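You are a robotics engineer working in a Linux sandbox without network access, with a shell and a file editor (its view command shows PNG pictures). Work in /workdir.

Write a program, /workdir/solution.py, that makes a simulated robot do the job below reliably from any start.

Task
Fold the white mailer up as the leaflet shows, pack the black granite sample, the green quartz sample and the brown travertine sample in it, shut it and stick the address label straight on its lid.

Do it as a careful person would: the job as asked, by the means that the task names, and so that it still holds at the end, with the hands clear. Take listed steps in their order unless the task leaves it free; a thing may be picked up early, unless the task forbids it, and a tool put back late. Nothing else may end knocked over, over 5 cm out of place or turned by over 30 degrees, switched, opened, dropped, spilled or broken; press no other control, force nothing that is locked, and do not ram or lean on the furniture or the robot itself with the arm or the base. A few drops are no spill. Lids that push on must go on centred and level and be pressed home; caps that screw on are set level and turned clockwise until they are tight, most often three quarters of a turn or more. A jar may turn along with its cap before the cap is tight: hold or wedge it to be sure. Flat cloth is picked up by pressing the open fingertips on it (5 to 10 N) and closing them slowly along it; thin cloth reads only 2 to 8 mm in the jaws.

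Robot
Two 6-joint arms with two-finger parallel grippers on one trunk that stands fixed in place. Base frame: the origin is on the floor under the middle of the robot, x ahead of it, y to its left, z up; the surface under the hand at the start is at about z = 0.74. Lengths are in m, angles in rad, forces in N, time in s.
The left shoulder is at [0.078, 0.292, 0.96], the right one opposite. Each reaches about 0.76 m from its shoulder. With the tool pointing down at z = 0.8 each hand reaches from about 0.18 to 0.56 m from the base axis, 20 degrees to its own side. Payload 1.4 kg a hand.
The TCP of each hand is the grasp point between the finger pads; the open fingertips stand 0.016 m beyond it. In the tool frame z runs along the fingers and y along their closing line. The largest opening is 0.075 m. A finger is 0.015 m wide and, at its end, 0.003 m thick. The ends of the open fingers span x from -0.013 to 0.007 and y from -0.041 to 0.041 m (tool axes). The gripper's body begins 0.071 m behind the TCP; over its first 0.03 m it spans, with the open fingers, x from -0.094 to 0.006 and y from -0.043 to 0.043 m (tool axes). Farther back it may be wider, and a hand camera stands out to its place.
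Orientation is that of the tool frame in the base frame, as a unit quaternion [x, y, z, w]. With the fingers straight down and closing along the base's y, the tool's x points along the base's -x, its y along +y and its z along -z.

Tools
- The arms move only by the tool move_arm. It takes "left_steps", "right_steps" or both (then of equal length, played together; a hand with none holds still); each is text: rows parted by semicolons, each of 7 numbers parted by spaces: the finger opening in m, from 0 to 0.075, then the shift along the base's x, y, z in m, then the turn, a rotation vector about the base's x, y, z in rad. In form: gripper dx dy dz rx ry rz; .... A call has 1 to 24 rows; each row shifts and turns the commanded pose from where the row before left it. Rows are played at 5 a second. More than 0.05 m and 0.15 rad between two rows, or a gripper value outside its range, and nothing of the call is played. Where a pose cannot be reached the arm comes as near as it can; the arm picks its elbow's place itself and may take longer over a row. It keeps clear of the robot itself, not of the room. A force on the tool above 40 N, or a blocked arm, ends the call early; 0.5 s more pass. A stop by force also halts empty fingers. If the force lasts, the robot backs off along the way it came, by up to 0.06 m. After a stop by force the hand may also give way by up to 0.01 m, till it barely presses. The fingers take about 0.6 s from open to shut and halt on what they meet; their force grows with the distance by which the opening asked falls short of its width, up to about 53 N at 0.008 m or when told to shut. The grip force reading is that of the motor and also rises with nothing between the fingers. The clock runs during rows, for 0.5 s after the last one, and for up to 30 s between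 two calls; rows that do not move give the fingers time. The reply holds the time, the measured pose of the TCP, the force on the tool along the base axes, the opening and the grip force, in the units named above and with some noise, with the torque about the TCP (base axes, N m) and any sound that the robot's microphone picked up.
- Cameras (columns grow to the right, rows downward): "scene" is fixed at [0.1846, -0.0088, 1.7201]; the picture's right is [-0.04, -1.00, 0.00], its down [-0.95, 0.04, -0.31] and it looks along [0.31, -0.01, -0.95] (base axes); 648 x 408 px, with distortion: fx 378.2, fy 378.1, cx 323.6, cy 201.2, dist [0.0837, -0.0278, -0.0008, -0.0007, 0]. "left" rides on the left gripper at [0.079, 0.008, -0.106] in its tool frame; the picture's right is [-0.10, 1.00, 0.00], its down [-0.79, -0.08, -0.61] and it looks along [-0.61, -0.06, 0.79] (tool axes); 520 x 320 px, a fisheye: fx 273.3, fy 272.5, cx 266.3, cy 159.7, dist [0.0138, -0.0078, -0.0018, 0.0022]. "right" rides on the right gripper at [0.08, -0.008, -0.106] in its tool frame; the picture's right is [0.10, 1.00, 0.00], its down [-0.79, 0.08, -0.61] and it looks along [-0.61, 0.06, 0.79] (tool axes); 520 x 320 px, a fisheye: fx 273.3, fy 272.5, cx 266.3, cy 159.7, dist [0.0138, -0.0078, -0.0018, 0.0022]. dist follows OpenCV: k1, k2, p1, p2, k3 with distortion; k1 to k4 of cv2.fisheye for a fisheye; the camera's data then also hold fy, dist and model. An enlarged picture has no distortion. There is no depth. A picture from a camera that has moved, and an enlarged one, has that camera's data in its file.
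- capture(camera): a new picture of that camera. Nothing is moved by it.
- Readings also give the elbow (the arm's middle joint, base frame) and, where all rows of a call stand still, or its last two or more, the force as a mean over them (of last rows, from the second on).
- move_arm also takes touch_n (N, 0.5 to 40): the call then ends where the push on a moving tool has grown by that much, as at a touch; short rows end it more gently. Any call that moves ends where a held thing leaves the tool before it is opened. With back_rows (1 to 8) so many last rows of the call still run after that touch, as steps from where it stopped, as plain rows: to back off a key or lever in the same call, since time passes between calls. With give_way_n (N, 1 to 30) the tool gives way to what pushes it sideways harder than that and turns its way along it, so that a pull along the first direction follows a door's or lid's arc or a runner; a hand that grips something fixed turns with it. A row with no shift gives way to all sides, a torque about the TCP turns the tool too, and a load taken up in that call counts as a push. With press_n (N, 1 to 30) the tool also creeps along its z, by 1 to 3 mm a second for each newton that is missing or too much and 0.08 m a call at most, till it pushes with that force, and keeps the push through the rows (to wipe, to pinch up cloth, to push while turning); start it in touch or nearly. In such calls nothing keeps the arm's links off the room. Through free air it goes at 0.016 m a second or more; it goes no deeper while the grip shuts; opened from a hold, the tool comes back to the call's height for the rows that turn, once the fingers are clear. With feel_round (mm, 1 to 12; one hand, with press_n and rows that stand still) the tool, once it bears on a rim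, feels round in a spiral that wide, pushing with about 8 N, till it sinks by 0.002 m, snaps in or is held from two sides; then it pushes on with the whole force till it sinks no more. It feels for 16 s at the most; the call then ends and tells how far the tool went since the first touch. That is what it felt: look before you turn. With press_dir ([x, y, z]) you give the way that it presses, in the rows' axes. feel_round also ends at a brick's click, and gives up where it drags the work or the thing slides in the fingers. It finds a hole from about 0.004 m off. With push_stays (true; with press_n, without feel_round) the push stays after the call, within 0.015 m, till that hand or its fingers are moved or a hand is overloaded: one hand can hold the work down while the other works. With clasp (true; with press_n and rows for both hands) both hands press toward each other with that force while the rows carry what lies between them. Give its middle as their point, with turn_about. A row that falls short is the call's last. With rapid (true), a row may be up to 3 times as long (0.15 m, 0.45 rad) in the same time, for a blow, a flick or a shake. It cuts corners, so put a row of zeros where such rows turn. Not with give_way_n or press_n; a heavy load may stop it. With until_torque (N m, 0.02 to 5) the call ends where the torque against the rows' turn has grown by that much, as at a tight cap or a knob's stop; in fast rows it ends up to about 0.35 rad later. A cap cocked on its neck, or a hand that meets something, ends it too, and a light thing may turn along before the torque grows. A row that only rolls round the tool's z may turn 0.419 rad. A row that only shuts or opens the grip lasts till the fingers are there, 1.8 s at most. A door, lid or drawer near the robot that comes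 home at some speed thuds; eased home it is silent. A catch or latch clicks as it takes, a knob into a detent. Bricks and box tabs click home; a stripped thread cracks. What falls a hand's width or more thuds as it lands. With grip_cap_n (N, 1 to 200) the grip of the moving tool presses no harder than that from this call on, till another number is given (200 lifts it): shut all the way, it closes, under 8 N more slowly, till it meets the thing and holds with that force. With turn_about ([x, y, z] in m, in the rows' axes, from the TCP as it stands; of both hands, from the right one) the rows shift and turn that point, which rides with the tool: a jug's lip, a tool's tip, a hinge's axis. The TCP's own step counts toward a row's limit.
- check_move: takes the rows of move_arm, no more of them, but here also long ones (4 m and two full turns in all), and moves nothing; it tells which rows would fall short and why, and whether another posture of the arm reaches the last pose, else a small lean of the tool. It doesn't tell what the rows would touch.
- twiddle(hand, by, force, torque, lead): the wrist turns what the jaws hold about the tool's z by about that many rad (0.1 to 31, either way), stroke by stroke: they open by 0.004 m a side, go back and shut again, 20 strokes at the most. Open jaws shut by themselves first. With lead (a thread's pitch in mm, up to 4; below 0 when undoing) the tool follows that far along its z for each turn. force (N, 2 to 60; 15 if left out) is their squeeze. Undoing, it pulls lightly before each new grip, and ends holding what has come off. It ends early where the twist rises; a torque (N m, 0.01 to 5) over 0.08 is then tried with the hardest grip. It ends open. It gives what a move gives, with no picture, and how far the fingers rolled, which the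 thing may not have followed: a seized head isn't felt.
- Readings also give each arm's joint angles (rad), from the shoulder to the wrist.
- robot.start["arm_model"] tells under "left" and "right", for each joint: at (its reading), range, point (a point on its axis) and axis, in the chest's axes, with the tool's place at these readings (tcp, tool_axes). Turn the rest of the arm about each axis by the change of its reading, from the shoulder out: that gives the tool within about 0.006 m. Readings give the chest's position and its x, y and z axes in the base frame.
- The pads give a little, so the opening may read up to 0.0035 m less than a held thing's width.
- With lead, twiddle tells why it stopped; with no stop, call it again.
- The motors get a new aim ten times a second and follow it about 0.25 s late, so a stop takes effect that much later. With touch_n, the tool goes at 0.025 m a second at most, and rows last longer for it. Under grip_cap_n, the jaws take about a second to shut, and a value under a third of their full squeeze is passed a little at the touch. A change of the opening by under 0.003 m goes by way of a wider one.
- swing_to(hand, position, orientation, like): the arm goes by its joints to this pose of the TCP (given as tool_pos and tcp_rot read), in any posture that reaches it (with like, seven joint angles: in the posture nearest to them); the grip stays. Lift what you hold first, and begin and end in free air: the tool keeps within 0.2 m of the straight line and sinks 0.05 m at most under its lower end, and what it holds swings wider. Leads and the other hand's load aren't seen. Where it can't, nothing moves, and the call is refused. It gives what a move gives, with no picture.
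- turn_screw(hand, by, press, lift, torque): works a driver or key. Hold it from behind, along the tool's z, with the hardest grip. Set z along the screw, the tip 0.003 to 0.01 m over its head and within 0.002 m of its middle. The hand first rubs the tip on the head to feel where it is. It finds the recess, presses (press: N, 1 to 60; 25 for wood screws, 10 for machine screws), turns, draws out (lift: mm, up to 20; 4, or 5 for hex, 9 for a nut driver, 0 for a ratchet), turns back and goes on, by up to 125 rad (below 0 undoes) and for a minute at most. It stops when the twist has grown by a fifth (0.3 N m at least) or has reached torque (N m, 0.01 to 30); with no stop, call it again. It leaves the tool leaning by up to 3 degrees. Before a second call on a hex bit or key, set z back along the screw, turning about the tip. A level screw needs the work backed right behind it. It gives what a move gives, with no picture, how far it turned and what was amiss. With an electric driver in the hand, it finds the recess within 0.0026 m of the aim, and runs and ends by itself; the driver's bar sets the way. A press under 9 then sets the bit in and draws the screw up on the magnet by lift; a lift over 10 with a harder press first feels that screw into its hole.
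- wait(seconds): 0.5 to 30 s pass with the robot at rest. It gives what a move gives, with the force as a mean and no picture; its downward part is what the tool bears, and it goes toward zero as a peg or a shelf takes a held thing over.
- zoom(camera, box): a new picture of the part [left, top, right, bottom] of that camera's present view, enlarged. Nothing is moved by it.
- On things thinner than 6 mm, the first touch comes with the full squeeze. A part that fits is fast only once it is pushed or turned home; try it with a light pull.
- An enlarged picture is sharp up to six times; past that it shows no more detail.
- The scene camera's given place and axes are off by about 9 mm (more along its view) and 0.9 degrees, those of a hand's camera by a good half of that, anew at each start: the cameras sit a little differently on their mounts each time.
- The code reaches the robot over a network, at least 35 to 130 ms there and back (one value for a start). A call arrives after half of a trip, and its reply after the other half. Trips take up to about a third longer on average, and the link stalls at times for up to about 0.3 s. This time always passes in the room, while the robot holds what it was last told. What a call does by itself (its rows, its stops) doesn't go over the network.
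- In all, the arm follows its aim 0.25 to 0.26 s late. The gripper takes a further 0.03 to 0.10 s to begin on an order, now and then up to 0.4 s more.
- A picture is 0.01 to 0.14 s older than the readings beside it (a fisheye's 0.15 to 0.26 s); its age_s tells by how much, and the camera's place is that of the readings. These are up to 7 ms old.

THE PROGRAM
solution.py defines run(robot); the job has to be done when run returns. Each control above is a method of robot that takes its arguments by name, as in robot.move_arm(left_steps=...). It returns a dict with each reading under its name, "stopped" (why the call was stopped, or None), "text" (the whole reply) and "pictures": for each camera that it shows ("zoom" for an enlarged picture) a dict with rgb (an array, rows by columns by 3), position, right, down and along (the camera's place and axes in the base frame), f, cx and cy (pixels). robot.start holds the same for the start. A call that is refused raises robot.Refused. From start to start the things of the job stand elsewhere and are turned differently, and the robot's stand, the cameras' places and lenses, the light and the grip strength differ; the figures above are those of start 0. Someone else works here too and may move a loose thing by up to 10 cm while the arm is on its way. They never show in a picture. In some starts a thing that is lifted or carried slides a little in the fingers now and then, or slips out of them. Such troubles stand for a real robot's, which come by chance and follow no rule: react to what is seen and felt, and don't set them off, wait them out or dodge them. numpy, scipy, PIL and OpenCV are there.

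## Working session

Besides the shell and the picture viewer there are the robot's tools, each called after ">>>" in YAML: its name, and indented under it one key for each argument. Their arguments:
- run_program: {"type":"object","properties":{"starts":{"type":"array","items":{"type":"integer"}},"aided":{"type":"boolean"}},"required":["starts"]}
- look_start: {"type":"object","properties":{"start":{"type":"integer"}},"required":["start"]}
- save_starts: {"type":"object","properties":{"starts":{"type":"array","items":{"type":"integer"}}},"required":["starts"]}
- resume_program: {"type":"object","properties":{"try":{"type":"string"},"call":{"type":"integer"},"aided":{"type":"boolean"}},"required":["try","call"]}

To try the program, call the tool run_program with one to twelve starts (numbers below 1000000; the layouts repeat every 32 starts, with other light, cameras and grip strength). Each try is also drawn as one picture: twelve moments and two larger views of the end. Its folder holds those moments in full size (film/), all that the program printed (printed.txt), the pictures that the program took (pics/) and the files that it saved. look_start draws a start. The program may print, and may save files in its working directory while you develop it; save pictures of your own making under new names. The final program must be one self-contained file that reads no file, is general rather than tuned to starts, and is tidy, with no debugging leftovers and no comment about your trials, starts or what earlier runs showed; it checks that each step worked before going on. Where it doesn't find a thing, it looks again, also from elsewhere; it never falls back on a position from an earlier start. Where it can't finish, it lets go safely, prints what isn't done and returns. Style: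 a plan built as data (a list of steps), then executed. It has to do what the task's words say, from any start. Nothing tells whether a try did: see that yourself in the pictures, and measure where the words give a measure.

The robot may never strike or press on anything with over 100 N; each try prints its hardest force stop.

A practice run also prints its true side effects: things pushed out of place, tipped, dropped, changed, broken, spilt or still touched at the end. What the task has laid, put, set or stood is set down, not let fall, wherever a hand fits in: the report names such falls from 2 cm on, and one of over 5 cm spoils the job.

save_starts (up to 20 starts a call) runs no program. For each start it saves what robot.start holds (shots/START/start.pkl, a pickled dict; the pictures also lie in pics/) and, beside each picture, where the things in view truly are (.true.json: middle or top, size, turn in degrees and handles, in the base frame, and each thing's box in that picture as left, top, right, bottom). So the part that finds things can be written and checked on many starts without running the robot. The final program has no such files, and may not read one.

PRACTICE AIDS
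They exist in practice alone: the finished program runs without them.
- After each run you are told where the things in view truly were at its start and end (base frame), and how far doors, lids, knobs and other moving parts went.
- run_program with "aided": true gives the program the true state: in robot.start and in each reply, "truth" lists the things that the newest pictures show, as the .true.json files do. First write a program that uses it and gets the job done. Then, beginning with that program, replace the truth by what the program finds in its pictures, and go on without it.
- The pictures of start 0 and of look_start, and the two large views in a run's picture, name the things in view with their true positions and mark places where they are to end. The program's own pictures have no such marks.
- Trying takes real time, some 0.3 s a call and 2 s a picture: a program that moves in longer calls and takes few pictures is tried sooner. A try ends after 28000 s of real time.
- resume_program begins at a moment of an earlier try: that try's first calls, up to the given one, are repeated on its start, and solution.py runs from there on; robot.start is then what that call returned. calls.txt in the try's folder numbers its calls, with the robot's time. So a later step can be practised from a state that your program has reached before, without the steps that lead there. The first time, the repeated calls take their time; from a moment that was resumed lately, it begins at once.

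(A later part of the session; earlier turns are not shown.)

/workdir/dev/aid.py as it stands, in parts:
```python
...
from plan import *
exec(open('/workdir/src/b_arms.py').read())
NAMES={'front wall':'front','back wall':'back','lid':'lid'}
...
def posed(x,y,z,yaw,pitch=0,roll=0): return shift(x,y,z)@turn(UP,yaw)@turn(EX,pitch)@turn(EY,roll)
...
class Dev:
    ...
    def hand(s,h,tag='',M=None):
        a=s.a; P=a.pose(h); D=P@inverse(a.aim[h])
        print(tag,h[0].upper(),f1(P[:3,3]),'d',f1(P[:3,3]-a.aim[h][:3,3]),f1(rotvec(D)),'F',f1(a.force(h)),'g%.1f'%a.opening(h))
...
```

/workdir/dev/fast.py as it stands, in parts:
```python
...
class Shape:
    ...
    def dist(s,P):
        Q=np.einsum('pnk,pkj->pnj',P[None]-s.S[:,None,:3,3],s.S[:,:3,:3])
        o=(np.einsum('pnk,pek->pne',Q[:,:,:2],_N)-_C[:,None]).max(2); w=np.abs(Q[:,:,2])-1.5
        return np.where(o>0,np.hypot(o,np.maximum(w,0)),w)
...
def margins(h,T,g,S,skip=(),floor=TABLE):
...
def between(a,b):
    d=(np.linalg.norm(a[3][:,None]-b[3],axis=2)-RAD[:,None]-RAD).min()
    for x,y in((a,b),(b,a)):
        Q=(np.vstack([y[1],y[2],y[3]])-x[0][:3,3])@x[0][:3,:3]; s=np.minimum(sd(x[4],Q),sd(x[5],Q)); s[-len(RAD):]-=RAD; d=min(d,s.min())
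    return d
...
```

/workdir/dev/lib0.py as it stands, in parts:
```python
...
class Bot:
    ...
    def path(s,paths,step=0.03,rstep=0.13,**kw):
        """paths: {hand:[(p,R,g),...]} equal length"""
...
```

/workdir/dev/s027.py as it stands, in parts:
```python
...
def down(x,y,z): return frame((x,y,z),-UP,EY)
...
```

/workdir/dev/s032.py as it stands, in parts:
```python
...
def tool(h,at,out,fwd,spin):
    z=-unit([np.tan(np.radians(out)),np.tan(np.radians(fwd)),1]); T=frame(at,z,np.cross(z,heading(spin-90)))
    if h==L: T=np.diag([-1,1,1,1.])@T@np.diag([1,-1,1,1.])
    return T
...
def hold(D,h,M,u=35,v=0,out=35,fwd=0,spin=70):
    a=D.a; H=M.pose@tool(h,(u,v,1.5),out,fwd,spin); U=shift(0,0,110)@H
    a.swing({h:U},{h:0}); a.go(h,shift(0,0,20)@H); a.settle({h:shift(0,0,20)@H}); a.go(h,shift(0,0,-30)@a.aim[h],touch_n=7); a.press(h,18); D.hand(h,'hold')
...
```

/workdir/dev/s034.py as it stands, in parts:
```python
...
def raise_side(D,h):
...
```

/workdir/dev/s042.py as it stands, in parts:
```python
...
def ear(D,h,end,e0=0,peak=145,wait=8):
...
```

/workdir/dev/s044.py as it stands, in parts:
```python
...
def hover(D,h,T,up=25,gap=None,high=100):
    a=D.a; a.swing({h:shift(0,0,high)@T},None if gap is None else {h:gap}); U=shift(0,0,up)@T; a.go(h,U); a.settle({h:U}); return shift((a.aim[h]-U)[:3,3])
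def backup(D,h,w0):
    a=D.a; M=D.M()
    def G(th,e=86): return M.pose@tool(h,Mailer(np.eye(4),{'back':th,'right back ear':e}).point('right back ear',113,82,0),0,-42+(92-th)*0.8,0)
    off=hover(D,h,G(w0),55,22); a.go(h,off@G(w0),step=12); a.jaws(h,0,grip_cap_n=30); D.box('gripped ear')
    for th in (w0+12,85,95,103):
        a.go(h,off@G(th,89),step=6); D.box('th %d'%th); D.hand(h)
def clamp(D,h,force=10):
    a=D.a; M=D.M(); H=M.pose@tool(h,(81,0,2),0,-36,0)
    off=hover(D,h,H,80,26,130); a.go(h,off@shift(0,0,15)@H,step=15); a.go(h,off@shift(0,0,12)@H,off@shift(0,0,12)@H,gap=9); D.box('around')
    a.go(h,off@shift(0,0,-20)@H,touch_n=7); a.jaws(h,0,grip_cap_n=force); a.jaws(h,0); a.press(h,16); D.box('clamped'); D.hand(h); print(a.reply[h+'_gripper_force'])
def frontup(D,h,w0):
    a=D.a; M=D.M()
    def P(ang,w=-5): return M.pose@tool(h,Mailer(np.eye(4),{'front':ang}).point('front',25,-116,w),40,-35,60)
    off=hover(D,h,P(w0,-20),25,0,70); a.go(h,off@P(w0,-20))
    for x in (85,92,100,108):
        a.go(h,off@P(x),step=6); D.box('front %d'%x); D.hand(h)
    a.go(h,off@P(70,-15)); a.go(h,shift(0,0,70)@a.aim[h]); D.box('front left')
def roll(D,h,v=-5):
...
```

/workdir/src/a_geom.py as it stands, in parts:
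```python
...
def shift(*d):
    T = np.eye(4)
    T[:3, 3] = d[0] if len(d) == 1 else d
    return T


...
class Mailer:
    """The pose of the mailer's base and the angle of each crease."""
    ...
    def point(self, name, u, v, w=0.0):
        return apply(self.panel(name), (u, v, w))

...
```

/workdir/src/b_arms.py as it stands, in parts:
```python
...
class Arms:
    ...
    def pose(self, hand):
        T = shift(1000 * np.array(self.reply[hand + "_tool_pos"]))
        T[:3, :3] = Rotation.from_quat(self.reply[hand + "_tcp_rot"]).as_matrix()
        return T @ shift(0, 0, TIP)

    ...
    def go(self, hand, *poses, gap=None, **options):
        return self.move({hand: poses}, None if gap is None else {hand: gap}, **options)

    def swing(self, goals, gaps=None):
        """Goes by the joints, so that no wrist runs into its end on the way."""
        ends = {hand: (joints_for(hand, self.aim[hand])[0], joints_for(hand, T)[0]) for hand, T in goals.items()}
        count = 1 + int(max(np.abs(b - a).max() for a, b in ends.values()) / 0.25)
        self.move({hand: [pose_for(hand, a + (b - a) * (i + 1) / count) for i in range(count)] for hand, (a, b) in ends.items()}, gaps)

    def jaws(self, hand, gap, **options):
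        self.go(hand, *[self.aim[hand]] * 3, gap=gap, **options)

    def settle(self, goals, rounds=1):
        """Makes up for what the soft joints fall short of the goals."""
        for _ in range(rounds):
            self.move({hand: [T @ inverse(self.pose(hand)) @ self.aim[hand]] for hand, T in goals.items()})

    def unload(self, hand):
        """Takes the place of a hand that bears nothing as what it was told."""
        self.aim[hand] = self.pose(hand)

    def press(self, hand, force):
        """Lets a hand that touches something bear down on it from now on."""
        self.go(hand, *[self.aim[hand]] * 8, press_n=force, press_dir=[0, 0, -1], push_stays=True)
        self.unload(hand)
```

```bash
cd /workdir; cat > /tmp/f1.py <<'E'
import sys; sys.path.insert(0,'/workdir/dev')
from fit import *
B=posed(388,-59,741.5,-89)
for th in (61,70,80,92):
    A={'back':th,'front':72,'right back ear':90,'right front ear':76,'right outer':50}; S=Shape(B,A)
    m,b=margins(L,B@tool(L,(35,0,1.5),35,0,70),0,S,('base',)); d=S.dist(np.vstack([b[1],b[2]])).min(1)
    print(th,'L',' '.join('%s %.0f'%kv for kv in m.items()),[(n,round(x)) for n,x in zip(PN,d) if x<10])
    T=B@tool(R,Mailer(np.eye(4),A).point('right back ear',113,82,0),0,-42+(92-th)*0.8,0); m,b2=margins(R,T,3,S,('right back ear',)); d=S.dist(np.vstack([b2[1],b2[2]])).min(1)
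    print(th,'R',' '.join('%s %.0f'%kv for kv in m.items()),[(n,round(x)) for n,x in zip(PN,d) if x<10],between(b,b2))
E
python /tmp/f1.py; ls runs/044_start12/film
```

```text
61 L joint 53 floor 42 chest 172 body 21 fing 23 [('base', 0)]
61 R joint 62 floor 107 chest 122 body 13 fing 11 [('right back ear', 0)] 16.28705211541066
70 L joint 53 floor 42 chest 172 body 8 fing 23 [('base', 0), ('lid', 8)]
70 R joint 59 floor 100 chest 103 body 11 fing 9 [('right back ear', 0)] 12.70596649414177
80 L joint 53 floor 42 chest 172 body 3 fing 7 [('base', 0), ('lid', 3)]
80 R joint 48 floor 81 chest 86 body 9 fing 6 [('lid', 9), ('right back ear', 0), ('right wing', 9)] 23.55836851483467
92 L joint 53 floor 42 chest 172 body -23 fing 4 [('base', 0), ('back', 6), ('lid', 0), ('left wing', 4)]
92 R joint 37 floor 49 chest 71 body 4 fing 0 [('lid', 4), ('right back ear', 0), ('right front ear', 9), ('right wing', 4)] 20.562920748867384
00_236s.png
01_236s.png
02_250s.png
03_250s.png
04_250s.png
05_264s.png
06_264s.png
07_277s.png
08_277s.png
09_277s.png
10_277s.png
11_277s.png
```

```bash
cd /workdir; python - <<'E'
s=open('dev/s044.py').read()
a=s.index("def clamp"); b=s.index("def frontup")
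s=s[:a]+'''def straddle(D,h):
    a=D.a; M=D.M(); H=M.pose@tool(h,(84,-3,1.5),0,-36,0)
    off=hover(D,h,H,80,34,130); a.go(h,off@shift(0,0,15)@H,step=15); D.box('around'); a.go(h,off@shift(0,0,-20)@H,touch_n=7); a.press(h,16); D.box('straddle'); D.hand(h)
def clamp(D,h,force=10):
    a=D.a; M=D.M(); H=M.pose@tool(h,(80.5,-2,1.5),0,-36,0)
    a.go(h,shift(0,0,6)@H); a.settle({h:shift(0,0,5)@H}); a.jaws(h,0,grip_cap_n=force); a.jaws(h,0); D.box('shut'); a.go(h,shift(0,0,-25)@a.aim[h],touch_n=12); a.press(h,18); D.box('clamped'); D.hand(h); print(a.reply[h+'_gripper_force'])
'''+s[b:]
open('dev/s044.py','w').write(s)
E
cat > solution.py <<'E'
import sys; sys.path.insert(0,'/workdir/dev')
from s044 import *
@guarded
def run(D):
    a=D.a; D.T.M=Mailer(posed(388,-61,741.5,-88.5),{'front':72,'back':61,'right front ear':76,'right back ear':78,'right outer':50}); a.gap[L]=0; a.gap[R]=60
    a.go(R,shift(0,0,60)@a.aim[R]); a.go(L,shift(0,0,120)@a.aim[L]); a.swing({L:down(300,200,930)}); M=D.M(); hold(D,R,M,30,-10,15,-15,30)
    ear(D,L,'front',0,135,5); ear(D,L,'back',0,135,5); D.r.capture(camera='scene')
    a.go(R,shift(0,0,130)@a.aim[R]); a.swing({R:down(330,-250,950)}); straddle(D,L); backup(D,R,60); clamp(D,L); a.jaws(R,22); a.go(R,a.aim[R]@shift(0,0,-30),shift(0,0,60)@a.aim[R]@shift(0,0,-50)); D.box('R off'); D.r.capture(camera='scene')
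    frontup(D,R,72); D.r.capture(camera='scene'); roll(D,R)
E
```

```text
(no output)
```

>>> resume_program:
  try: "034_start12"
  call: 100
  aided: true

```text
start 12: the program ran to its end; ended at 372 s after 89 calls; force stops 1, the hardest at 43 N; side effects: sample box left front ear is still touched; sample box left back ear is still touched; picture: runs/045_start12/film.png
truly, at the start (base frame, m): white mailer middle [0.388, -0.075, 0.741], turned -77.0 degrees; black granite sample middle [0.343, 0.238, 0.748], turned 100.0 degrees; white mailer inside top [0.392, -0.074, 0.743], turned -77.0 degrees; green quartz sample middle [0.49, 0.26, 0.748], turned -29.0 degrees; brown travertine sample middle [0.6, 0.201, 0.748], turned 55.0 degrees; address label middle [0.621, -0.328, 0.8], turned -96.0 degrees; white mailer front wall middle [0.299, -0.095, 0.741], turned to -0.0 degrees (shut 90.0, open 0.0); white mailer left inner wall middle [0.342, 0.122, 0.741], turned to 0.0 degrees (shut 90.0, open 0.0); white mailer left wall top middle [0.351, 0.083, 0.741], turned to 0.0 degrees (shut 90.0, open 0.0); white mailer right front ear middle [0.323, -0.197, 0.741], turned to -0.0 degrees (shut 90.0, open 0.0); white mailer left front ear middle [0.277, 0.006, 0.741], turned to -0.0 degrees (shut 90.0, open 0.0); white mailer left outer wall middle [0.361, 0.043, 0.741], turned to -0.0 degrees (shut 90.0, open 0.0); white mailer right outer wall middle [0.415, -0.193, 0.741], turned to -0.0 degrees (shut 90.0, open 0.0); white mailer left back ear middle [0.452, 0.047, 0.741], turned to 0.0 degrees (shut 90.0, open 0.0); white mailer back wall middle [0.477, -0.054, 0.741], turned to -0.0 degrees (shut 90.0, open 0.0); white mailer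 right wall top middle [0.424, -0.233, 0.741], turned to 0.0 degrees (shut 90.0, open 0.0)
truly, at the end (base frame, m): white mailer middle [0.378, -0.068, 0.741], turned -87.0 degrees; black granite sample middle [0.343, 0.238, 0.748], turned 100.0 degrees; white mailer inside top [0.382, -0.067, 0.743], turned -87.0 degrees; green quartz sample middle [0.49, 0.26, 0.748], turned -29.0 degrees; brown travertine sample middle [0.6, 0.201, 0.748], turned 55.0 degrees; address label middle [0.621, -0.328, 0.8], turned -96.0 degrees; white mailer left back ear middle [0.414, 0.015, 0.782], turned to 87.9 degrees (shut 90.0, open 0.0); white mailer left front ear middle [0.346, 0.012, 0.776], turned to 88.6 degrees (shut 90.0, open 0.0); white mailer left outer wall middle [0.373, 0.053, 0.742], turned to 0.1 degrees (shut 90.0, open 0.0); white mailer left wall top middle [0.371, 0.094, 0.742], turned to 0.4 degrees (shut 90.0, open 0.0); white mailer back wall middle [0.441, -0.065, 0.778], turned to 76.0 degrees (shut 90.0, open 0.0); white mailer right front ear middle [0.353, -0.15, 0.776], turned to 86.7 degrees (shut 90.0, open 0.0); white mailer right lid wing middle [0.468, -0.163, 0.864], turned to -0.5 degrees (shut 90.0, open 0.0); white mailer front wall middle [0.326, -0.07, 0.779], turned to 92.6 degrees (shut 90.0, open 0.0); white mailer right back ear middle [0.422, -0.15, 0.782], turned to 78.3 degrees (shut 90.0, open 0.0); white mailer left lid wing middle [0.459, 0.036, 0.864], turned to -0.8 degrees (shut 90.0, open 0.0)
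truly, parts that move: white mailer front wall turns from 90 (shut) to 0 (open) degrees: -0 at the start, -0 to 92.6 on the way, 92.6 at the end; white mailer left inner wall turns from 90 (shut) to 0 (open) degrees: 0 at the start, 0 to 0.6 on the way, 0.5 at the end; white mailer left wall top turns from 90 (shut) to 0 (open) degrees: 0 at the start, 0 to 0.5 on the way, 0.4 at the end; white mailer right front ear turns from 90 (shut) to 0 (open) degrees: -0 at the start, -0 to 86.7 on the way, 86.7 at the end; white mailer left front ear turns from 90 (shut) to 0 (open) degrees: -0 at the start, -1.2 to 125.7 on the way, 88.6 at the end; white mailer left outer wall turns from 90 (shut) to 0 (open) degrees: -0 at the start, -0 to 0.1 on the way, 0.1 at the end; white mailer right outer wall turns from 90 (shut) to 0 (open) degrees: -0 at the start, -0 to 49.9 on the way, 12.3 at the end; white mailer left back ear turns from 90 (shut) to 0 (open) degrees: 0 at the start, -1.4 to 126.9 on the way, 87.9 at the end
```

```bash
cd /workdir; R=$(ls -d runs/* | tail -1); cat $R/log.txt | cut -c1-200 | head -90; grep -n capture $R/calls.txt | tail -5
```

```text
hold R (378 -91 744) d (0 0 0) (-0 0 -0) F (-1 -3 20) g0.0
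at ear L (310 58 774) d (2 3 -15) (1 2 -3) F (1 -1 -1) g0.0
   left front ear(0, 20) t=257 (388 -61 742) (-88 0 0) e1 back=61 front=78 LBE=-1 LFE=15 lid=-1? RBE=78 RFE=76 RI=1? RO=49 RT=1
   left front ear(40,) t=258 (388 -61 742) (-89 0 0) e1 back=61 front=81 LBE=-1 LFE=31 lid=-1? RBE=78 RFE=77 RI=1? RO=46 RT=1
   left front ear(60, 80) t=260 (388 -60 742) (-88 0 0) e1 back=61 front=78 LBE=-1 LFE=69 lid=-1? RBE=78 RFE=76 RI=1? RO=45 RT=1
   left front ear(100, 120) t=261 (388 -60 742) (-89 0 0) e1 back=61 front=74 LBE=-1 LFE=112 lid=-1? RBE=78 RFE=76 RI=1? RO=45 RT=1
   left front ear(135,) t=262 (388 -60 742) (-89 0 0) e1 back=58 front=73 LBE=-1 LFE=125 lid=-1? RBE=78 RFE=76 RI=1? RO=45 RT=1
   rest t=271 (388 -60 742) (-88 0 0) e1 back=58 front=73 LBE=-1? LFE=73 lid=-1? RBE=78 RFE=76 RI=1 RO=45 RT=1
at ear L (467 64 772) d (2 4 -18) (3 0 -3) F (3 1 -3) g0.0
   left back ear(0, 20) t=278 (388 -60 742) (-88 0 0) e1 back=70 front=73 LBE=14 LFE=73? LW=-1 lid=-1? RBE=78 RFE=76 RI=1? RO=45 RT=1
   left back ear(40,) t=279 (388 -60 742) (-88 0 0) e1 back=71 front=73 LBE=30 LFE=73 LW=-1? lid=-1? RBE=78 RFE=76 RI=1? RO=45 RT=1
   left back ear(60, 80) t=280 (388 -60 742) (-88 0 0) e0 back=68 front=73 LBE=68 LFE=73 LW=-1? lid=-1? RBE=78 RFE=76 RI=1? RO=45 RT=1
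   left back ear(100, 120) t=282 (388 -60 742) (-88 0 0) e1 back=67 front=73 LBE=110 LFE=73 LW=-1 lid=-1? RBE=78 RFE=76 RI=1? RO=45 RT=1
   left back ear(135,) t=283 (388 -60 742) (-88 0 0) e1 back=65 front=73 LBE=127 LFE=73 LW=-1 lid=-1? RBE=78 RFE=76 RI=1? RO=45 RT=1
   rest t=292 (388 -60 742) (-88 0 0) e1 back=65 front=73 LBE=73 LFE=73? LW=-1 lid=-1? RBE=78 RFE=76 RI=1? RO=45 RT=1
   around t=302 (388 -60 742) (-88 0 0) e1 back=65 front=73 LBE=73 LFE=73 LW=-1 lid=-1 RBE=78? RFE=76? RI=1 RO=45? RT=1?
   straddle t=306 (388 -60 742) (-88 0 0) e1 back=65 front=84 LBE=73 LFE=73 LW=-1 lid=-1 RBE=78? RFE=76? RI=1 RO=45? RT=1?
 L (397 26 756) d (0 0 0) (-0 0 -0) F (3 5 16) g34.3
   gripped ear t=313 (387 -63 742) (-90 0 0) e0 back=64 front=84? LBE=73 LFE=73 LW=-1? lid=-1? RBE=90 RFE=83 RI=1 RO=44 RT=1
   th 72 t=315 (387 -63 742) (-90 0 0) e1 back=74 front=84? LBE=73 LFE=73 LW=-1? lid=-1? RBE=91 RFE=83 RI=1 RO=44 RT=1
 R (421 -141 779) d (0 -1 -5) (-1 1 1) F (-2 2 6) g2.4
   th 85 t=317 (387 -63 742) (-90 0 0) e1 back=85 front=84? LBE=73 LFE=73 LW=-1? lid=-1? RBE=91 RFE=83 RI=1 RO=44 RT=1
 R (414 -141 775) d (1 -1 -3) (-2 -0 1) F (-8 -0 17) g2.4
   th 95 t=320 (387 -63 742) (-89 0 0) e1 back=81 front=84? LBE=73 LFE=74 LW=-1? lid=-1? RBE=91 RFE=84 RI=1? RO=24 RT=1
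 R (419 -139 777) d (11 1 5) (-1 -3 1) F (-4 -0 19) g2.7
   th 103 t=321 (387 -63 742) (-89 0 0) e1 back=77 front=84? LBE=73 LFE=75 LW=-1? lid=-1? RBE=90 RFE=83 RI=1? RT=1
 R (424 -138 780) d (19 2 13) (-1 -5 1) F (-3 -2 21) g2.7
   shut t=327 (379 -61 742) (-84 0 0) e1 back=76 front=84? LBE=88 LFE=103 LW=-1? lid=-1? RBE=93 RFE=86 RI=1? RO=10 RT=1
   clamped t=330 (381 -64 742) (-85 0 0) e1 back=76 front=84? LBE=90 LFE=90 LW=-1? lid=-1? RBE=93 RFE=87 RI=1? RO=11 RT=1
 L (396 11 753) d (0 0 0) (0 -0 -0) F (-2 6 19) g3.5
24.1
   R off t=334 (380 -65 742) (-86 0 0) e1 back=76 front=93 LBE=89 LFE=89 LW=-1 lid=-1? RBE=78 RFE=87 RI=1? RO=11? RT=1?
   front 85 t=341 (379 -66 742) (-86 0 0) e1 back=76 front=93 LBE=88 LFE=89 LW=-1 lid=-1? RBE=78? RFE=87 RI=1? RO=12 RT=1?
 R (316 -94 804) d (19 8 13) (4 -3 3) F (-1 1 -0) g0.0
   front 92 t=342 (379 -66 742) (-86 0 0) e1 back=76 front=92 LBE=88 LFE=89 LW=-1 lid=-1? RBE=78 RFE=87 RI=1? RO=12 RT=1?
 R (323 -93 806) d (19 8 14) (4 -3 3) F (-2 0 1) g0.0
   front 100 t=343 (379 -66 742) (-87 0 0) e1 back=76 front=92 LBE=88 LFE=89 LW=-1 lid=-1? RBE=78 RFE=87 RI=1? RO=12 RT=1?
 R (330 -93 804) d (16 8 12) (4 -3 3) F (-1 1 -2) g0.0
   front 108 t=344 (379 -66 742) (-87 0 0) e1 back=76 front=92 LBE=88 LFE=89 LW=-1 lid=-1? RBE=78 RFE=87 RI=1? RO=12 RT=1?
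 R (330 -91 799) d (8 9 9) (4 -1 4) F (-5 -2 2) g0.0
   front left t=347 (379 -66 742) (-87 0 0) e1 back=76 front=93 LBE=88 LFE=89 LW=-1 lid=-1 RBE=78? RFE=87 RI=1? RO=12? RT=1?
   outside t=352 (379 -67 742) (-87 0 0) e1 back=76 front=93 LBE=88 LFE=89 LW=-1 lid=-1? RBE=78? RFE=87? RI=1 RO=12? RT=1
   (125, 122, 25) t=354 (379 -67 742) (-87 0 0) e1 back=76 front=93 LBE=88 LFE=89 LW=-1? lid=-1? RBE=78? RFE=87 RI=1 RO=12? RT=1
   (88, 132, 20) t=355 (379 -67 742) (-87 0 0) e1 back=76 front=93 LBE=88 LFE=89 LW=-1? lid=-1? RBE=78 RFE=87 RI=1? RO=12? RT=1
   (55, 125, 20) t=356 (379 -67 742) (-87 0 0) e1 back=76 front=93 LBE=88 LFE=89 LW=-1? lid=-1? RBE=78 RFE=87 RI=1? RO=12 RT=1?
   (33, 106, 20) t=358 (378 -67 742) (-87 0 0) e1 back=76 front=93 LBE=88 LFE=89 LW=-1? lid=-1? RBE=78 RFE=87 RI=1? RO=12 RT=1?
   (22, 80, 20) t=359 (378 -67 742) (-87 0 0) e1 back=76 front=93 LBE=88 LFE=89 LW=-1? lid=-1? RBE=78 RFE=87 RI=1? RO=12 RT=1?
   th 200 t=360 (378 -67 742) (-87 0 0) e1 back=76 front=93 LBE=88 LFE=89 LW=-1? lid=-1? RBE=78 RFE=87 RI=1? RO=12 RT=1
   th 220 t=362 (378 -67 742) (-87 0 0) e1 back=76 front=93 LBE=88 LFE=89 LW=-1? lid=-1? RBE=78 RFE=87 RI=1? RO=12 RT=1
   th 235 t=363 (378 -67 742) (-87 0 0) e1 back=76 front=93 LBE=88 LFE=89 LW=-1? lid=-1? RBE=78 RFE=87 RI=1? RO=12 RT=1
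   th 248 t=364 (378 -67 742) (-87 0 0) e1 back=76 front=93 LBE=88 LFE=89 LW=-1? lid=-1? RBE=78 RFE=87 RI=1? RO=12 RT=1
   th 258 t=365 (378 -67 742) (-87 0 0) e1 back=76 front=93 LBE=88 LFE=89 LW=-1? lid=-1? RBE=78 RFE=87 RI=1? RO=12 RT=1
   g 14 t=366 (378 -67 742) (-87 0 0) e1 back=76 front=93 LBE=88 LFE=89 LW=-1? lid=-1? RBE=78 RFE=87 RI=1? RO=12 RT=1
 R (376 -146 766) d (19 7 13) (-0 -5 2) F (1 1 -1) g14.3
   g 10 t=368 (378 -67 742) (-87 0 0) e1 back=76 front=93 LBE=88 LFE=89 LW=-1? lid=-1? RBE=78 RFE=87 RI=1? RO=12 RT=1
 R (376 -146 766) d (19 7 13) (-0 -5 2) F (0 -0 -0) g10.3
   g 5 t=369 (378 -67 742) (-87 0 0) e1 back=76 front=93 LBE=88 LFE=89 LW=-1? lid=-1? RBE=78 RFE=87 RI=1? RO=12 RT=1
 R (376 -147 766) d (19 6 13) (-0 -5 2) F (1 -0 -0) g4.6
   open t=371 (378 -68 742) (-87 0 0) e1 back=76 front=93 LBE=88 LFE=89 LW=-1? lid=-1? RBE=78 RFE=87 RI=1? RO=12 RT=1
   done t=372 (378 -68 742) (-87 0 0) e1 back=76 front=93 LBE=88 LFE=89 LW=-1 lid=-1? RBE=78 RFE=87 RI=1? RO=12? RT=1?
84:84 202.2 s capture
133:133 291.9 s capture
159:159 333.8 s capture
170:170 346.6 s capture
189:189 372.3 s capture
```

```bash
cd /workdir
python - <<'E'
s=open('src/b_arms.py').read()
s=s.replace('''        ends = {hand: (joints_for''','''        for hand in goals:
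            self.unload(hand)
        ends = {hand: (joints_for''')
open('src/b_arms.py','w').write(s)
s=open('dev/s044.py').read()
s=s.replace("point('right back ear',113,82,0),0,-42+(92-th)*0.8,0)","point('right back ear',108,95,0),0,max(-44,-44+(92-th)*0.8),0)")
s=s.replace("tool(h,(84,-3,1.5),0,-36,0)","tool(h,(85,-3,1.5),0,-29,0)").replace("tool(h,(80.5,-2,1.5),0,-36,0)","tool(h,(80.5,-3,1.5),0,-29,0)").replace("touch_n=12","touch_n=7")
s=s.replace("a.go(h,shift(0,0,6)@H); a.settle({h:shift(0,0,5)@H})","a.go(h,shift(0,0,12)@a.aim[h]); a.unload(h); a.go(h,shift(0,0,6)@H); a.settle({h:shift(0,0,5)@H})")
s=s.replace("for x in (85,92,100,108):","for x in (85,92,100):")
open('dev/s044.py','w').write(s)
E
cat > solution.py <<'E'
import sys; sys.path.insert(0,'/workdir/dev')
from s044 import *
@guarded
def run(D):
    a=D.a; D.T.M=Mailer(posed(388,-59,741.5,-89),{'front':74,'back':61,'right front ear':76,'right back ear':78}); a.gap[L]=0; a.gap[R]=0
    a.go(L,shift(0,0,120)@a.aim[L]); a.swing({L:down(300,200,930)}); M=D.M(); hold(D,R,M,30,-10,15,-15,30)
    ear(D,L,'front',0,145,5); ear(D,L,'back',0,145,5); D.r.capture(camera='scene')
    a.go(R,shift(0,0,130)@a.aim[R]); a.swing({R:down(330,-250,950)}); straddle(D,L); backup(D,R,62); clamp(D,L); a.jaws(R,22); a.go(R,a.aim[R]@shift(0,0,-30),shift(0,0,60)@a.aim[R]@shift(0,0,-50)); D.box('R off'); D.r.capture(camera='scene')
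    frontup(D,R,72); D.r.capture(camera='scene'); raise_side(D,R); D.r.capture(camera='scene'); roll(D,R)
E
```

```text
(no output)
```

>>> resume_program:
  try: "033_start12"
  call: 84
  aided: true

```text
start 12: the program ran to its end; ended at 312 s after 70 calls; force stops 0; side effects: sample box left front ear is still touched; sample box does not stay where it was left; picture: runs/046_start12/film.png
truly, at the start (base frame, m): white mailer middle [0.388, -0.075, 0.741], turned -77.0 degrees; black granite sample middle [0.343, 0.238, 0.748], turned 100.0 degrees; white mailer inside top [0.392, -0.074, 0.743], turned -77.0 degrees; green quartz sample middle [0.49, 0.26, 0.748], turned -29.0 degrees; brown travertine sample middle [0.6, 0.201, 0.748], turned 55.0 degrees; address label middle [0.621, -0.328, 0.8], turned -96.0 degrees; white mailer front wall middle [0.299, -0.095, 0.741], turned to -0.0 degrees (shut 90.0, open 0.0); white mailer left inner wall middle [0.342, 0.122, 0.741], turned to 0.0 degrees (shut 90.0, open 0.0); white mailer left wall top middle [0.351, 0.083, 0.741], turned to 0.0 degrees (shut 90.0, open 0.0); white mailer right front ear middle [0.323, -0.197, 0.741], turned to -0.0 degrees (shut 90.0, open 0.0); white mailer left front ear middle [0.277, 0.006, 0.741], turned to -0.0 degrees (shut 90.0, open 0.0); white mailer left outer wall middle [0.361, 0.043, 0.741], turned to -0.0 degrees (shut 90.0, open 0.0); white mailer right outer wall middle [0.415, -0.193, 0.741], turned to -0.0 degrees (shut 90.0, open 0.0); white mailer left back ear middle [0.452, 0.047, 0.741], turned to 0.0 degrees (shut 90.0, open 0.0); white mailer back wall middle [0.477, -0.054, 0.741], turned to -0.0 degrees (shut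 90.0, open 0.0); white mailer right wall top middle [0.424, -0.233, 0.741], turned to 0.0 degrees (shut 90.0, open 0.0)
truly, at the end (base frame, m): white mailer middle [0.403, -0.049, 0.747], turned -82.0 degrees; black granite sample middle [0.343, 0.238, 0.748], turned 100.0 degrees; white mailer inside top [0.407, -0.049, 0.749], turned -82.0 degrees; green quartz sample middle [0.49, 0.26, 0.748], turned -29.0 degrees; brown travertine sample middle [0.6, 0.201, 0.748], turned 55.0 degrees; address label middle [0.621, -0.328, 0.8], turned -96.0 degrees; white mailer left front ear middle [0.344, 0.021, 0.784], turned to 101.3 degrees (shut 90.0, open 0.0); white mailer left outer wall middle [0.385, 0.07, 0.742], turned to 4.7 degrees (shut 90.0, open 0.0); white mailer right front ear middle [0.367, -0.138, 0.796], turned to 76.0 degrees (shut 90.0, open 0.0); white mailer front wall middle [0.334, -0.057, 0.781], turned to 65.2 degrees (shut 90.0, open 0.0); white mailer left wall top middle [0.379, 0.111, 0.742], turned to 0.4 degrees (shut 90.0, open 0.0); white mailer left back ear middle [0.469, 0.067, 0.762], turned to 1.1 degrees (shut 90.0, open 0.0); white mailer back wall middle [0.486, -0.036, 0.77], turned to 36.8 degrees (shut 90.0, open 0.0); white mailer left inner wall middle [0.373, 0.15, 0.743], turned to 0.5 degrees (shut 90.0, open 0.0); white mailer right outer wall middle [0.42, -0.169, 0.756], turned to 0.0 degrees (shut 90.0, open 0.0); white mailer right back ear middle [0.483, -0.12, 0.794], turned to 78.1 degrees (shut 90.0, open 0.0)
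truly, parts that move: white mailer front wall turns from 90 (shut) to 0 (open) degrees: -0 at the start, -0 to 81.5 on the way, 65.2 at the end; white mailer left inner wall turns from 90 (shut) to 0 (open) degrees: 0 at the start, 0 to 0.7 on the way, 0.5 at the end; white mailer left wall top turns from 90 (shut) to 0 (open) degrees: 0 at the start, 0 to 0.5 on the way, 0.4 at the end; white mailer right front ear turns from 90 (shut) to 0 (open) degrees: -0 at the start, -0 to 76.1 on the way, 76 at the end; white mailer left front ear turns from 90 (shut) to 0 (open) degrees: -0 at the start, -1.2 to 135.5 on the way, 101.3 at the end; white mailer left outer wall turns from 90 (shut) to 0 (open) degrees: -0 at the start, -0 to 6.5 on the way, 4.7 at the end; white mailer right outer wall turns from 90 (shut) to 0 (open) degrees: -0 at the start, -0 to 0.1 on the way, 0 at the end; white mailer left back ear turns from 90 (shut) to 0 (open) degrees: 0 at the start, -7 to 1.1 on the way, 1.1 at the end
```

```bash
cd /workdir; R=$(ls -d runs/* | tail -1); cat $R/log.txt | cut -c1-200 | grep -v '   left' | sed -E 's/ [A-Za-z]+=-?[12]\??( |$)/ /g; s/ [A-Za-z]+=-?[12]\??( |$)/ /g' | head -90; grep capture $R/calls.txt | tail -5
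```

```text
hold R (377 -89 744) d (0 0 0) (-0 0 0) F (-1 -4 19) g0.0
at ear L (312 60 776) d (0 0 1) (-0 -0 -1) F (-1 1 1) g0.0
   rest t=236 (388 -59 742) (-89 0 0) e1 back=61 front=73 LFE=79 RBE=78 RFE=76 
at ear L (472 65 776) d (13 7 3) (1 -3 1) F (3 10 6) g0.0
   rest t=257 (388 -60 742) (-90 0 0) e1 back=25 front=73 LFE=79 RBE=78 RFE=76 
   around t=267 (392 -59 767) (-90 -27 0) e1 back=27 front=71 LFE=79 RBE=78 RFE=76 
   straddle t=271 (386 -59 742) (-90 0 0) e1 back=28 front=71 LFE=79 RBE=78 RFE=76 
 L (390 26 740) d (0 0 0) (-0 0 0) F (3 -1 19) g34.0
   gripped ear t=278 (386 -59 742) (-91 0 0) e0 back=28 front=71? LFE=79 RBE=86 RFE=76 
   th 74 t=280 (386 -59 742) (-91 0 0) e1 back=38 front=71? LFE=79 RBE=87 RFE=76 
 R (426 -140 790) d (2 -0 2) (-0 -0 2) F (0 -0 6) g2.4
   th 85 t=282 (386 -59 742) (-91 0 0) e1 back=47 front=71? LFE=79 RBE=87 RFE=76 
 R (418 -140 788) d (2 0 3) (-1 -1 2) F (-3 -0 10) g2.4
   th 95 t=284 (386 -59 742) (-90 0 0) e1 back=54 front=71? LFE=79 RBE=88 RFE=76 
 R (413 -139 785) d (4 1 6) (-1 -1 1) F (-4 -0 12) g2.4
   th 103 t=285 (386 -59 742) (-90 0 0) e1 back=55 front=71? LFE=79 RBE=88 RFE=76 
 R (412 -139 784) d (8 1 9) (-1 -3 1) F (-8 -1 16) g2.4
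   shut t=292 (387 -59 742) (-91 0 0) e0 back=55 front=65 LFE=88 RBE=89 RFE=76 
   clamped t=295 (388 -59 742) (-91 0 0) e1 back=55 front=65 LFE=90 RBE=88 RFE=76 
 L (384 15 748) d (0 0 0) (-0 -0 0) F (-3 4 19) g1.4
17.6
   R off t=298 (388 -59 742) (-91 0 0) e1 back=40 front=66 LFE=91 RBE=78 RFE=76 
   front 85 t=306 (400 -51 747) (-83 0 -3) e1 back=39 front=66 LFE=100 LO=4 RBE=78? RFE=76 
 R (320 -82 800) d (-2 1 -0) (0 1 0) F (-2 0 3) g0.0
   front 92 t=306 (405 -47 749) (-80 0 -5) e1 back=38 front=66 LFE=103 LO=5 RBE=78? RFE=76 
 R (326 -82 801) d (-4 2 0) (1 1 0) F (-3 -0 2) g0.0
   front 100 t=308 (410 -42 752) (-76 1 -6) e1 back=38 front=66 LFE=107 LO=6 RBE=78? RFE=76 
 R (333 -81 802) d (-5 3 1) (1 1 1) F (-3 1 -0) g0.0
   front left t=310 (406 -46 750) (-79 1 -5) e1 back=37 front=66 LFE=104 LO=6 RBE=78 RFE=76 
TROUBLE stopped in row 5 (left hand): the arm was blocked (arm near the other arm); the commanded pose is now the measured one
left_joint angles: [0.798, 0.649, 0.0, 1.916, 0.175, 1.918, 0.714]
right_joint angles: [0.553, 0.007, 0.0, 2.292, 0.262, 1.466, -0.321]
 L (387 15 749) d (3 -0 1) (0 -1 0) F (-1 1 18) g1.6
 R (356 -111 868) d (0 0 0) (0 -0 -0) F (0 -0 0) g59.4
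   end t=311 (403 -49 748) (-81 0 -4) e0 back=37 front=65 LFE=101 LO=5 RBE=78 RFE=76 
  File "solution.py", line 9, in run
    frontup(D,R,72); D.r.capture(camera='scene'); raise_side(D,R); D.r.capture(camera='scene'); roll(D,R)
                                                  ~~~~~~~~~~^^^^^
  File "/workdir/dev/s034.py", line 9, in raise_side
    a.swing({h:P(-14,110,12,-4,10)},{h:g}); a.go(h,P(-14,15,12,-4,10)); a.settle({h:P(-14,15,12,-4,10)}); o=(a.aim[h]-P(-14,15,12,-4,10))[:3,3]; a.go(h,shift(0,0,-30)@a.aim[h],touch_n=6)
    ~~~~~~~^^^^^^^^^^^^^^^^^^^^^^^^^^^^^^^

55 145.6 s capture
84 202.2 s capture
116 256.8 s capture
143 298.2 s capture
153 309.8 s capture
```

```bash
cd /workdir; ls; ls dev src runs | head -120
```

```text
dev
mont.py
pics
runs
shots
solution.py
src
start0
dev:
__pycache__
aid.py
e1.py
fast.py
fit.py
geo.py
kin.py
lay.py
lib0.py
ov.py
plan.py
s025.py
s027.py
s030.py
s032.py
s034.py
s040.py
s042.py
s044.py
see.py
t1.py
xp.py

runs:
002_start0
003_start0
004_start1
005_start1
006_start0
007_start0
008_start0
009_start0
010_start11
011_start11
012_start11
013_start11
014_start11
015_start0
016_start0
017_start5
018_start12
019_start11
020_start11
021_start14
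022_start12
023_start12
024_start12
025_start12
026_start12
027_start12
028_start12
029_start12
030_start12
031_start12
032_start12
033_start12
034_start12
035_start12
036_start12
037_start12
038_start12
039_start12
040_start12
041_start12
042_start12
043_start12
044_start12
045_start12
046_start12

src:
a_geom.py
b_arms.py
```

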